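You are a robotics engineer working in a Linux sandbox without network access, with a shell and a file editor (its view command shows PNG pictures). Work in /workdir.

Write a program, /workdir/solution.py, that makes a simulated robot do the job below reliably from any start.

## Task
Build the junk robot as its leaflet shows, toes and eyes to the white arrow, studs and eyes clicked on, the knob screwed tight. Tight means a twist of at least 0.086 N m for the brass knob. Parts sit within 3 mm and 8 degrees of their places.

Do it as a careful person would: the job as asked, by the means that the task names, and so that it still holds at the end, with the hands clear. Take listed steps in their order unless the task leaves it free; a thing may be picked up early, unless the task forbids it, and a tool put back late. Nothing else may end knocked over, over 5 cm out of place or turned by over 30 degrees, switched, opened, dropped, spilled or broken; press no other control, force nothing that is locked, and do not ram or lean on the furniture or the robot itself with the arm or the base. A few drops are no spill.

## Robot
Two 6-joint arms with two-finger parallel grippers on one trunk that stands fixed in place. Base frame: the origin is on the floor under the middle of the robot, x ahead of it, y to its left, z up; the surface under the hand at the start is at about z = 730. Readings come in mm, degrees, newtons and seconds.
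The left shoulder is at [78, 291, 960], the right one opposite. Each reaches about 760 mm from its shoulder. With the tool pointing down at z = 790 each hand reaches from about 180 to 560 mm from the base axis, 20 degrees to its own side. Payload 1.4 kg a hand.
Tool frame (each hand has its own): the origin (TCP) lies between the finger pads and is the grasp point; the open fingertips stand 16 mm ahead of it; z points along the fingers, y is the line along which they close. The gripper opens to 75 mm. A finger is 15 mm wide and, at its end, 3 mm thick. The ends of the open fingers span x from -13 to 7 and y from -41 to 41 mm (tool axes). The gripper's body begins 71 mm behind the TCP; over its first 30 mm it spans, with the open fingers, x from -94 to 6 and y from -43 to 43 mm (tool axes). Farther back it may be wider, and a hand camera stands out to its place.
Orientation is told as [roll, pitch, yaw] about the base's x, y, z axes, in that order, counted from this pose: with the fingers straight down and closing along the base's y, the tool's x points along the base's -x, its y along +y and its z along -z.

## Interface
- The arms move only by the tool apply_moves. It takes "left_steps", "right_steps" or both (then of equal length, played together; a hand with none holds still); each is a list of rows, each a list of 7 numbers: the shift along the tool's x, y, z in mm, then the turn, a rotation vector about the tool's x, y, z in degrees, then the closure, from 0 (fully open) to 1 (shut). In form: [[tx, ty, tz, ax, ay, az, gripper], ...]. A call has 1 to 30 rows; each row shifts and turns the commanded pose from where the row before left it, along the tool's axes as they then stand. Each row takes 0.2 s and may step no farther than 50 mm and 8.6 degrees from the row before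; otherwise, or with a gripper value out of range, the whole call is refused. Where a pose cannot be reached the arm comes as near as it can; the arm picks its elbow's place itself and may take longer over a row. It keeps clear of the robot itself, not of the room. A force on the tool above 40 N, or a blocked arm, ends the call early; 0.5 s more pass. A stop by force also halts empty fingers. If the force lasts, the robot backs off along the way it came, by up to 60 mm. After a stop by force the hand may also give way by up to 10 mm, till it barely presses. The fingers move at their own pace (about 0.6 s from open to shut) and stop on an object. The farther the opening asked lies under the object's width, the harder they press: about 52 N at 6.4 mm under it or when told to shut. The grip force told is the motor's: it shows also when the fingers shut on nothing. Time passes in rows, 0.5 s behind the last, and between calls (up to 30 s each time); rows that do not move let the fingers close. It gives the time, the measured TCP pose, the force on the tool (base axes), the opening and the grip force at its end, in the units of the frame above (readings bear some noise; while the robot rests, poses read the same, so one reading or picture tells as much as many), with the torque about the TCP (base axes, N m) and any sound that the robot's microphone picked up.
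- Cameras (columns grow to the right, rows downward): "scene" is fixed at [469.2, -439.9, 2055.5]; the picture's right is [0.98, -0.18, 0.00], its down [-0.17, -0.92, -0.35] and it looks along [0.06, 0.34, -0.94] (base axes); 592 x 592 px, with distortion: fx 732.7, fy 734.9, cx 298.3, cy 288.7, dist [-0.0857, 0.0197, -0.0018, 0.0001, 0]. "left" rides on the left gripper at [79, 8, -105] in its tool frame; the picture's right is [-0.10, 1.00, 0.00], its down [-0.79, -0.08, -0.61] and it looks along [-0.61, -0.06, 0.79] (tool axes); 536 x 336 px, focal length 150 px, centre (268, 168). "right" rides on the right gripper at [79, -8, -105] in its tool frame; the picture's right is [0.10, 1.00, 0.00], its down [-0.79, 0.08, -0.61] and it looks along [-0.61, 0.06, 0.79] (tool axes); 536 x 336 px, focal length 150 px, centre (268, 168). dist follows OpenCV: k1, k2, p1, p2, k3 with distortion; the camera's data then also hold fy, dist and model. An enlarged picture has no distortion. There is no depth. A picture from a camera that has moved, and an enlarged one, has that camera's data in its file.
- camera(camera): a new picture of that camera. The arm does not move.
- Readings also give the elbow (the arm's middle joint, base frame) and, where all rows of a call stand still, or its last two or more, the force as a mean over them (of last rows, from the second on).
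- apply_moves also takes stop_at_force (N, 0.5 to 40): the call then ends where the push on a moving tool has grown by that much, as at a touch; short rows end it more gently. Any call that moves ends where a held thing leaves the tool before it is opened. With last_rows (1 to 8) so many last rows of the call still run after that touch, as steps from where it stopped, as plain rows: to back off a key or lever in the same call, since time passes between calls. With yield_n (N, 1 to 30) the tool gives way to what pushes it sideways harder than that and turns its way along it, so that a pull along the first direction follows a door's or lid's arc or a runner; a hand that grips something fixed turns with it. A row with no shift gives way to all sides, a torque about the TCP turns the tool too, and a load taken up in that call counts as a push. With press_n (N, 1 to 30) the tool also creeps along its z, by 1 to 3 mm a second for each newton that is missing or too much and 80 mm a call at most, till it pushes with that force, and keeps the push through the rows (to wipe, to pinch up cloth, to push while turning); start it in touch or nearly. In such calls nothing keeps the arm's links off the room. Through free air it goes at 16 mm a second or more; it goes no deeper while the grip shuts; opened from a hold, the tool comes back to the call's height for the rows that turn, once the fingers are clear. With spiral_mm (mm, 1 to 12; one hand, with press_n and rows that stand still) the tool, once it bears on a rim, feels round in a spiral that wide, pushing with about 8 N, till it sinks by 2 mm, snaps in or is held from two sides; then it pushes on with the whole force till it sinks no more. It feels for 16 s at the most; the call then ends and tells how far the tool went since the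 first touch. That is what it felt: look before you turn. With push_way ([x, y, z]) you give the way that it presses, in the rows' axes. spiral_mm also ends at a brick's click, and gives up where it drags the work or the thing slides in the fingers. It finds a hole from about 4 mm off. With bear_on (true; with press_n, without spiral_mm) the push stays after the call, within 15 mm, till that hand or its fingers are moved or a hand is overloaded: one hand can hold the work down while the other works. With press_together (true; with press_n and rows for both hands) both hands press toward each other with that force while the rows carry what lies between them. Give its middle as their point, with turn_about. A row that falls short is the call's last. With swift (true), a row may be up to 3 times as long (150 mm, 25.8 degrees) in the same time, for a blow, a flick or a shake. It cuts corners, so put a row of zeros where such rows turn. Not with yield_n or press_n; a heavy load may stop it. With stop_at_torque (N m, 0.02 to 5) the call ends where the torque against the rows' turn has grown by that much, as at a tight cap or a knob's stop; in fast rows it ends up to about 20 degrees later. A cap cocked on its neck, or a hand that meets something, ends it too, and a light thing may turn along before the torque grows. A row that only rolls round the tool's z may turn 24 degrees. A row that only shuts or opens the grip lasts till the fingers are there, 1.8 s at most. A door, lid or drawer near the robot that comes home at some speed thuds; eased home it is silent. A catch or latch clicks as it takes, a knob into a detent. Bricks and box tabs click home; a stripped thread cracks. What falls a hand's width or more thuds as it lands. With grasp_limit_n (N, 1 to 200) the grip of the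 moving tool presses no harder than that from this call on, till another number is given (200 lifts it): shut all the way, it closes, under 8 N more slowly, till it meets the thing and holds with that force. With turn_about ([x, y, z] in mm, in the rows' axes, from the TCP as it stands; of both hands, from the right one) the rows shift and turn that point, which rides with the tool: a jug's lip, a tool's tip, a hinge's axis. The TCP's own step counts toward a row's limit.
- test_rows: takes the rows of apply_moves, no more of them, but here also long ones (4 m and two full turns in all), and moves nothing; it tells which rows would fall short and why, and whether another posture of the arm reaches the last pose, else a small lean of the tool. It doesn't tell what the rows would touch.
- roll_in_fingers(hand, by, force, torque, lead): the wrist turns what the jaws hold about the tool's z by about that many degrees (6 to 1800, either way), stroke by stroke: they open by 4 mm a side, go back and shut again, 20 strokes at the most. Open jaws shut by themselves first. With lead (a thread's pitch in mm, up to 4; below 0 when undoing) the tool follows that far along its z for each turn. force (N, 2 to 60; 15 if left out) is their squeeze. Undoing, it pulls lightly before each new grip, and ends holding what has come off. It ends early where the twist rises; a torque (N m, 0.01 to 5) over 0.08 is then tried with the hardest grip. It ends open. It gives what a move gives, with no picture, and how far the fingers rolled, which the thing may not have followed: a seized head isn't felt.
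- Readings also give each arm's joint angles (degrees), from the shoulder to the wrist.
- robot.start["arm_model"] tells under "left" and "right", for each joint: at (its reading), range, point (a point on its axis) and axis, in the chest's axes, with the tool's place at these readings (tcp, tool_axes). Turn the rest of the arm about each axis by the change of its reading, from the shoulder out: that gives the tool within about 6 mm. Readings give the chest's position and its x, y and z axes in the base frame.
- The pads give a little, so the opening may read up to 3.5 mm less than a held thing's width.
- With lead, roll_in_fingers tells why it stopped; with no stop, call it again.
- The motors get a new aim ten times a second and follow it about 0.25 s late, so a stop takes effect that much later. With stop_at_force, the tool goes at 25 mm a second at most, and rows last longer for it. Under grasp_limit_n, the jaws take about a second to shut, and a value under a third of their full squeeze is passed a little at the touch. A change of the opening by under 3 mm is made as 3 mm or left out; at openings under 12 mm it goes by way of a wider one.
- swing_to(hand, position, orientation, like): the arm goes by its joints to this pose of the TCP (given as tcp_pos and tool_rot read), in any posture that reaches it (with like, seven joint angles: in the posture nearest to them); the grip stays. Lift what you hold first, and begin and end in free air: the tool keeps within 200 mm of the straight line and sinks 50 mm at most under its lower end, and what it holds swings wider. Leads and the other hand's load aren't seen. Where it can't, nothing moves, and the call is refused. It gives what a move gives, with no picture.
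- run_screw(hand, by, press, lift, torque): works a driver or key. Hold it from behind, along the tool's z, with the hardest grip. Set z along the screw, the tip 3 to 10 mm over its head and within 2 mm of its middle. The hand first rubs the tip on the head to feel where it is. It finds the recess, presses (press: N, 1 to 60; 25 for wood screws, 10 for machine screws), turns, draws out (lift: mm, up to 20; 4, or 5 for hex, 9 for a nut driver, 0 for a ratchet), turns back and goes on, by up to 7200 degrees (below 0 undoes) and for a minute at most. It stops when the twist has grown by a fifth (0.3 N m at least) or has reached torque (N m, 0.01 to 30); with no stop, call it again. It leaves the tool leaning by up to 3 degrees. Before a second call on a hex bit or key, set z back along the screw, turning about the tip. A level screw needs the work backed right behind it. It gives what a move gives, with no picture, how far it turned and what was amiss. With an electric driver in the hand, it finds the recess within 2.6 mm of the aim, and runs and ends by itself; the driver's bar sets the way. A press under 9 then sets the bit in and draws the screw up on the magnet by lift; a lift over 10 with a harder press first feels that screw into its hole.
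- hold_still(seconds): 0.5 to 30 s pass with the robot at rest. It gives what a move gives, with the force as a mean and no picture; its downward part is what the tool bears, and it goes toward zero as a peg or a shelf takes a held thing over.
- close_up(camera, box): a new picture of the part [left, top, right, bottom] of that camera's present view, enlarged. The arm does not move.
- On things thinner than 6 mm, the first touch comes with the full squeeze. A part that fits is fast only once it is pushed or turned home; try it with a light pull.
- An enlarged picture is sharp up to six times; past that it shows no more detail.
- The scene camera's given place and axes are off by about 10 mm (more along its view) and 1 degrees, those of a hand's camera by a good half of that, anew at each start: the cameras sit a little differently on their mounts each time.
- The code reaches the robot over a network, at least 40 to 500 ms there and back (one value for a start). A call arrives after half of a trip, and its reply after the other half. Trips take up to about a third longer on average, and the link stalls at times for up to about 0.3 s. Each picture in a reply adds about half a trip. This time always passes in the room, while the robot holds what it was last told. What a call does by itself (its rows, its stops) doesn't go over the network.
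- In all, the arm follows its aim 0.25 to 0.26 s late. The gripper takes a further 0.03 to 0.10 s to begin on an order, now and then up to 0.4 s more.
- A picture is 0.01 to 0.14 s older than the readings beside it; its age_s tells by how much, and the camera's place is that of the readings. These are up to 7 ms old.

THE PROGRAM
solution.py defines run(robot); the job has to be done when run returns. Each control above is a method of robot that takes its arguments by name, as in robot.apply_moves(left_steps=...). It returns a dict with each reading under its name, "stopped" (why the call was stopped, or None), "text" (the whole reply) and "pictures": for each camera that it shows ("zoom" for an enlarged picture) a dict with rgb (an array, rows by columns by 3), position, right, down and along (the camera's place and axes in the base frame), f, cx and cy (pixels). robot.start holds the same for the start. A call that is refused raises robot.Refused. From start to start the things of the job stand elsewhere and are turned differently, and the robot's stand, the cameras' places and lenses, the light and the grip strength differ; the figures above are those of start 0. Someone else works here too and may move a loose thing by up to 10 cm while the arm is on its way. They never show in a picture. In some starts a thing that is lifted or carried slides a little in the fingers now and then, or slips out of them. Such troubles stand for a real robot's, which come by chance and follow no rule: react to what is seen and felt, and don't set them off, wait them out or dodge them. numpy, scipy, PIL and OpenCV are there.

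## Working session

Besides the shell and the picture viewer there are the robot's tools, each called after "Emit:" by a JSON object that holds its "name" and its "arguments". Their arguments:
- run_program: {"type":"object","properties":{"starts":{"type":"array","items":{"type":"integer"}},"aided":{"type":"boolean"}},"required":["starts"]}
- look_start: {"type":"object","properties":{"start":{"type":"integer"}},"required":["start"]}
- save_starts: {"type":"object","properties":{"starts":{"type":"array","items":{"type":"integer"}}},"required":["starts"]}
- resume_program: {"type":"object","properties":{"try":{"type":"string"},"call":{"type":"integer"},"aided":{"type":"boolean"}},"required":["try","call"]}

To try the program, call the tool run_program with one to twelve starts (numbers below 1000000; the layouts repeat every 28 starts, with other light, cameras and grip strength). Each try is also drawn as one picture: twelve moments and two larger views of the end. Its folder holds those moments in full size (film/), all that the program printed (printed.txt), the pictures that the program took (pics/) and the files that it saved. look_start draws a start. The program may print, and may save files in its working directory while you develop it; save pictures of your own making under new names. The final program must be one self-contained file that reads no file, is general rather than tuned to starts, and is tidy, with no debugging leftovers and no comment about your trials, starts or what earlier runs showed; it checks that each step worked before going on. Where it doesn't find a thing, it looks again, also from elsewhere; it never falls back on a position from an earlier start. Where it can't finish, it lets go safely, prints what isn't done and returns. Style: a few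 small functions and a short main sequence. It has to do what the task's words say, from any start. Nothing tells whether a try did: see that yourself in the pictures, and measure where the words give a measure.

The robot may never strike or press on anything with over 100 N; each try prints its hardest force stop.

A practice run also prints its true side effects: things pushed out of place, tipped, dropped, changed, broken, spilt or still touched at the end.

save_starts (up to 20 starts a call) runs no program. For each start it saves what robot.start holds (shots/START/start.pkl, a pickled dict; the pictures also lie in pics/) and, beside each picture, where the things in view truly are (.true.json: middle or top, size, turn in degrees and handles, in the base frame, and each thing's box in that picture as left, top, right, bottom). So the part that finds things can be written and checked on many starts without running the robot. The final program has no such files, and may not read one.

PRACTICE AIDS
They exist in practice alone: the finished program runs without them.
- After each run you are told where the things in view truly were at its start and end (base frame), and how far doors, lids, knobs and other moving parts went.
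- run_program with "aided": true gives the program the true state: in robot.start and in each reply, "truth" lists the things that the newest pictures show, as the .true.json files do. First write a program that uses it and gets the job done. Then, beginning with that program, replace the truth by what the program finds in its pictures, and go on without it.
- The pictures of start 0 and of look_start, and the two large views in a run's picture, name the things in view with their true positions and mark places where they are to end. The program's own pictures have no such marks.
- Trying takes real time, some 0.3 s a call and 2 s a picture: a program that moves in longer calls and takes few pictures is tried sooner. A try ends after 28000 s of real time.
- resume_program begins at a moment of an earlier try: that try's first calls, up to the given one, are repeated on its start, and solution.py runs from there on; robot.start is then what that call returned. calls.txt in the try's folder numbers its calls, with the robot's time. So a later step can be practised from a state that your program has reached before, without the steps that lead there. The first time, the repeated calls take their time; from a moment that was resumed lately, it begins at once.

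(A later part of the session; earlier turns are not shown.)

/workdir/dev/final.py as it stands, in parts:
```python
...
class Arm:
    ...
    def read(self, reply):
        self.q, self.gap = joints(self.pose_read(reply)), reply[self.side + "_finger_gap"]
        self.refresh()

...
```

View /workdir/tmp/e3.png

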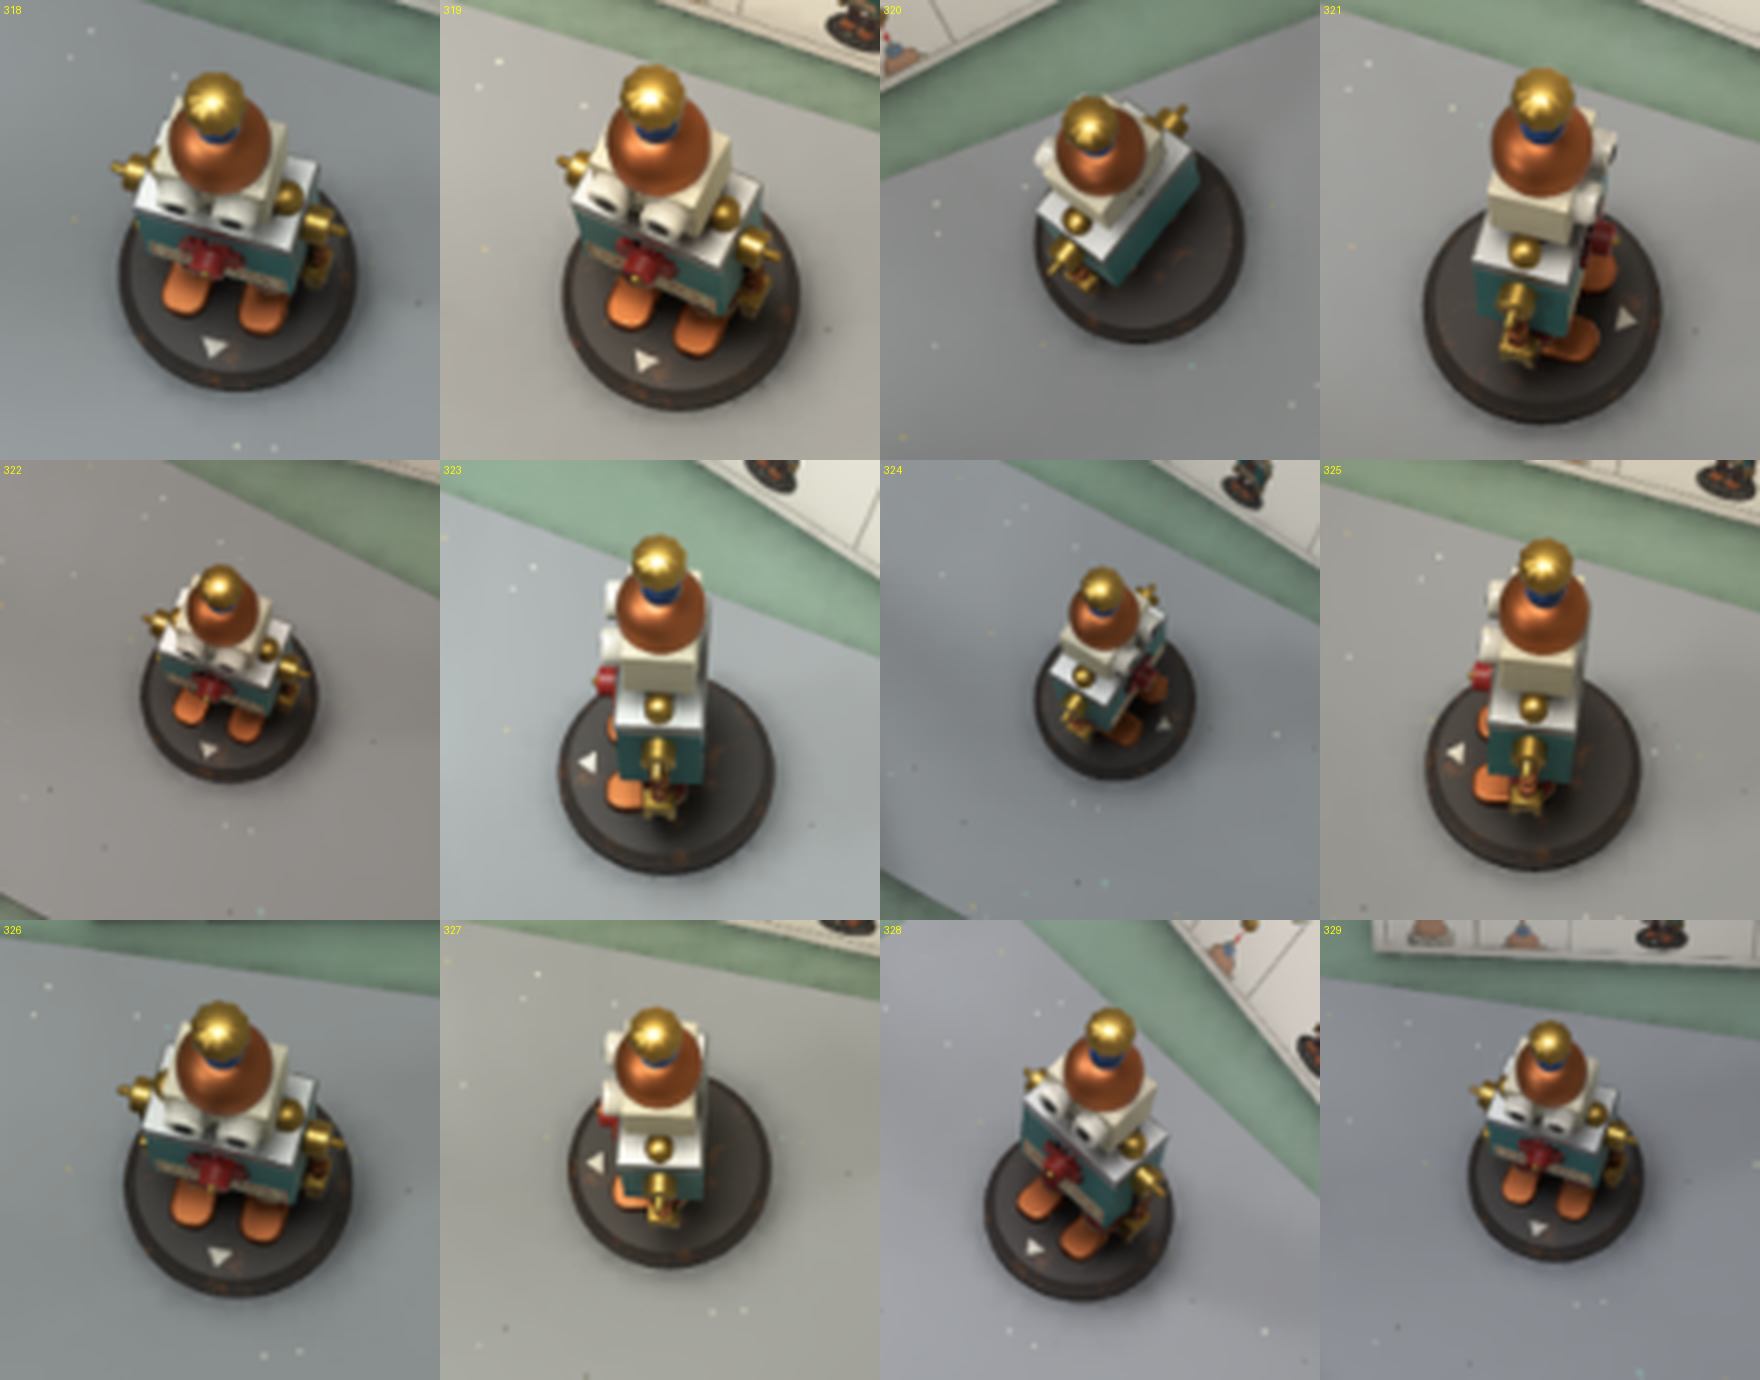

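View /workdir/tmp/e1.png

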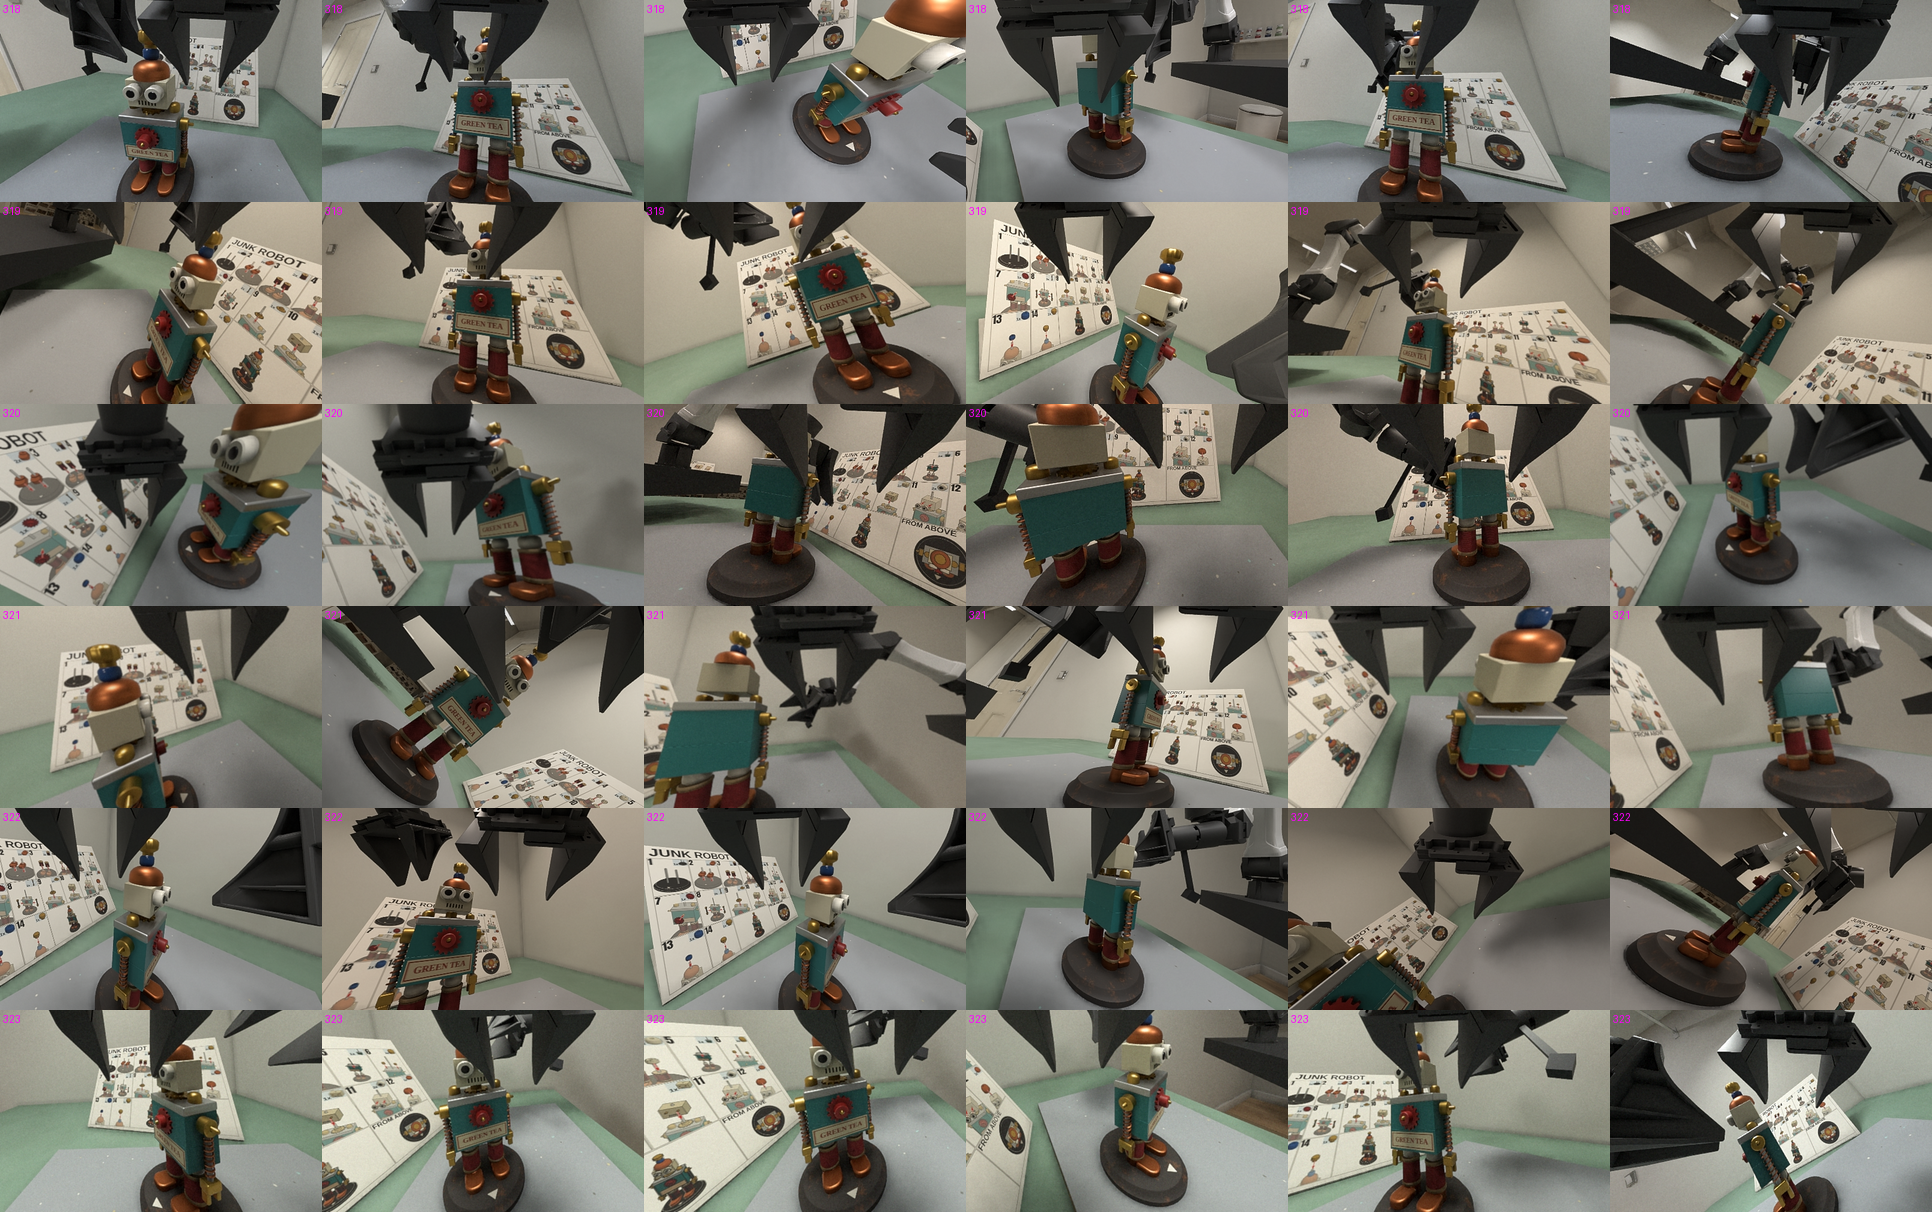

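View /workdir/tmp/e2.png

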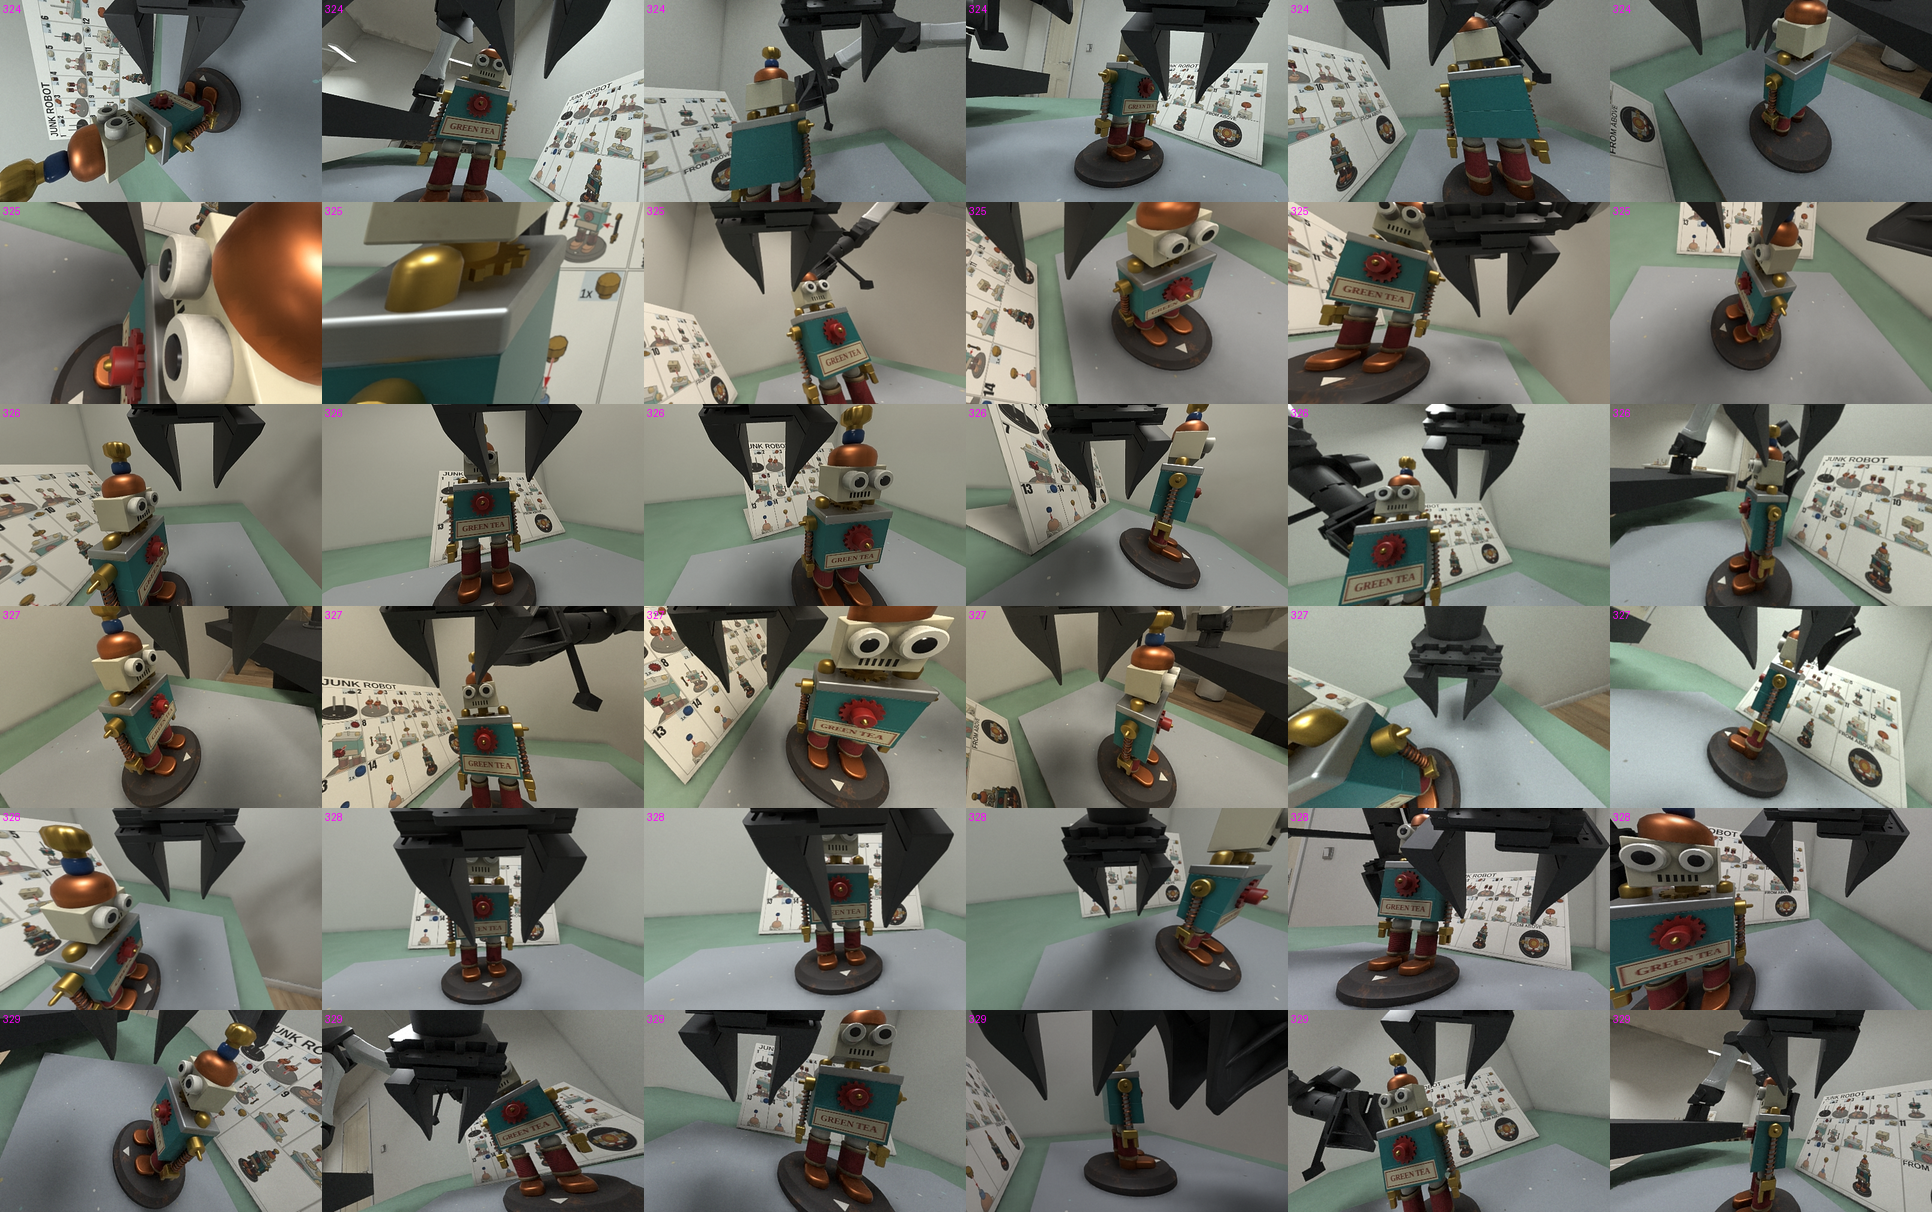

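```bash
cd /workdir && cmp solution.py dev/final.py && echo same && python3 -c "import ast;ast.parse(open('solution.py').read());print('parses')" && wc -l solution.py
```

```text
same
parses
2658 solution.py
```

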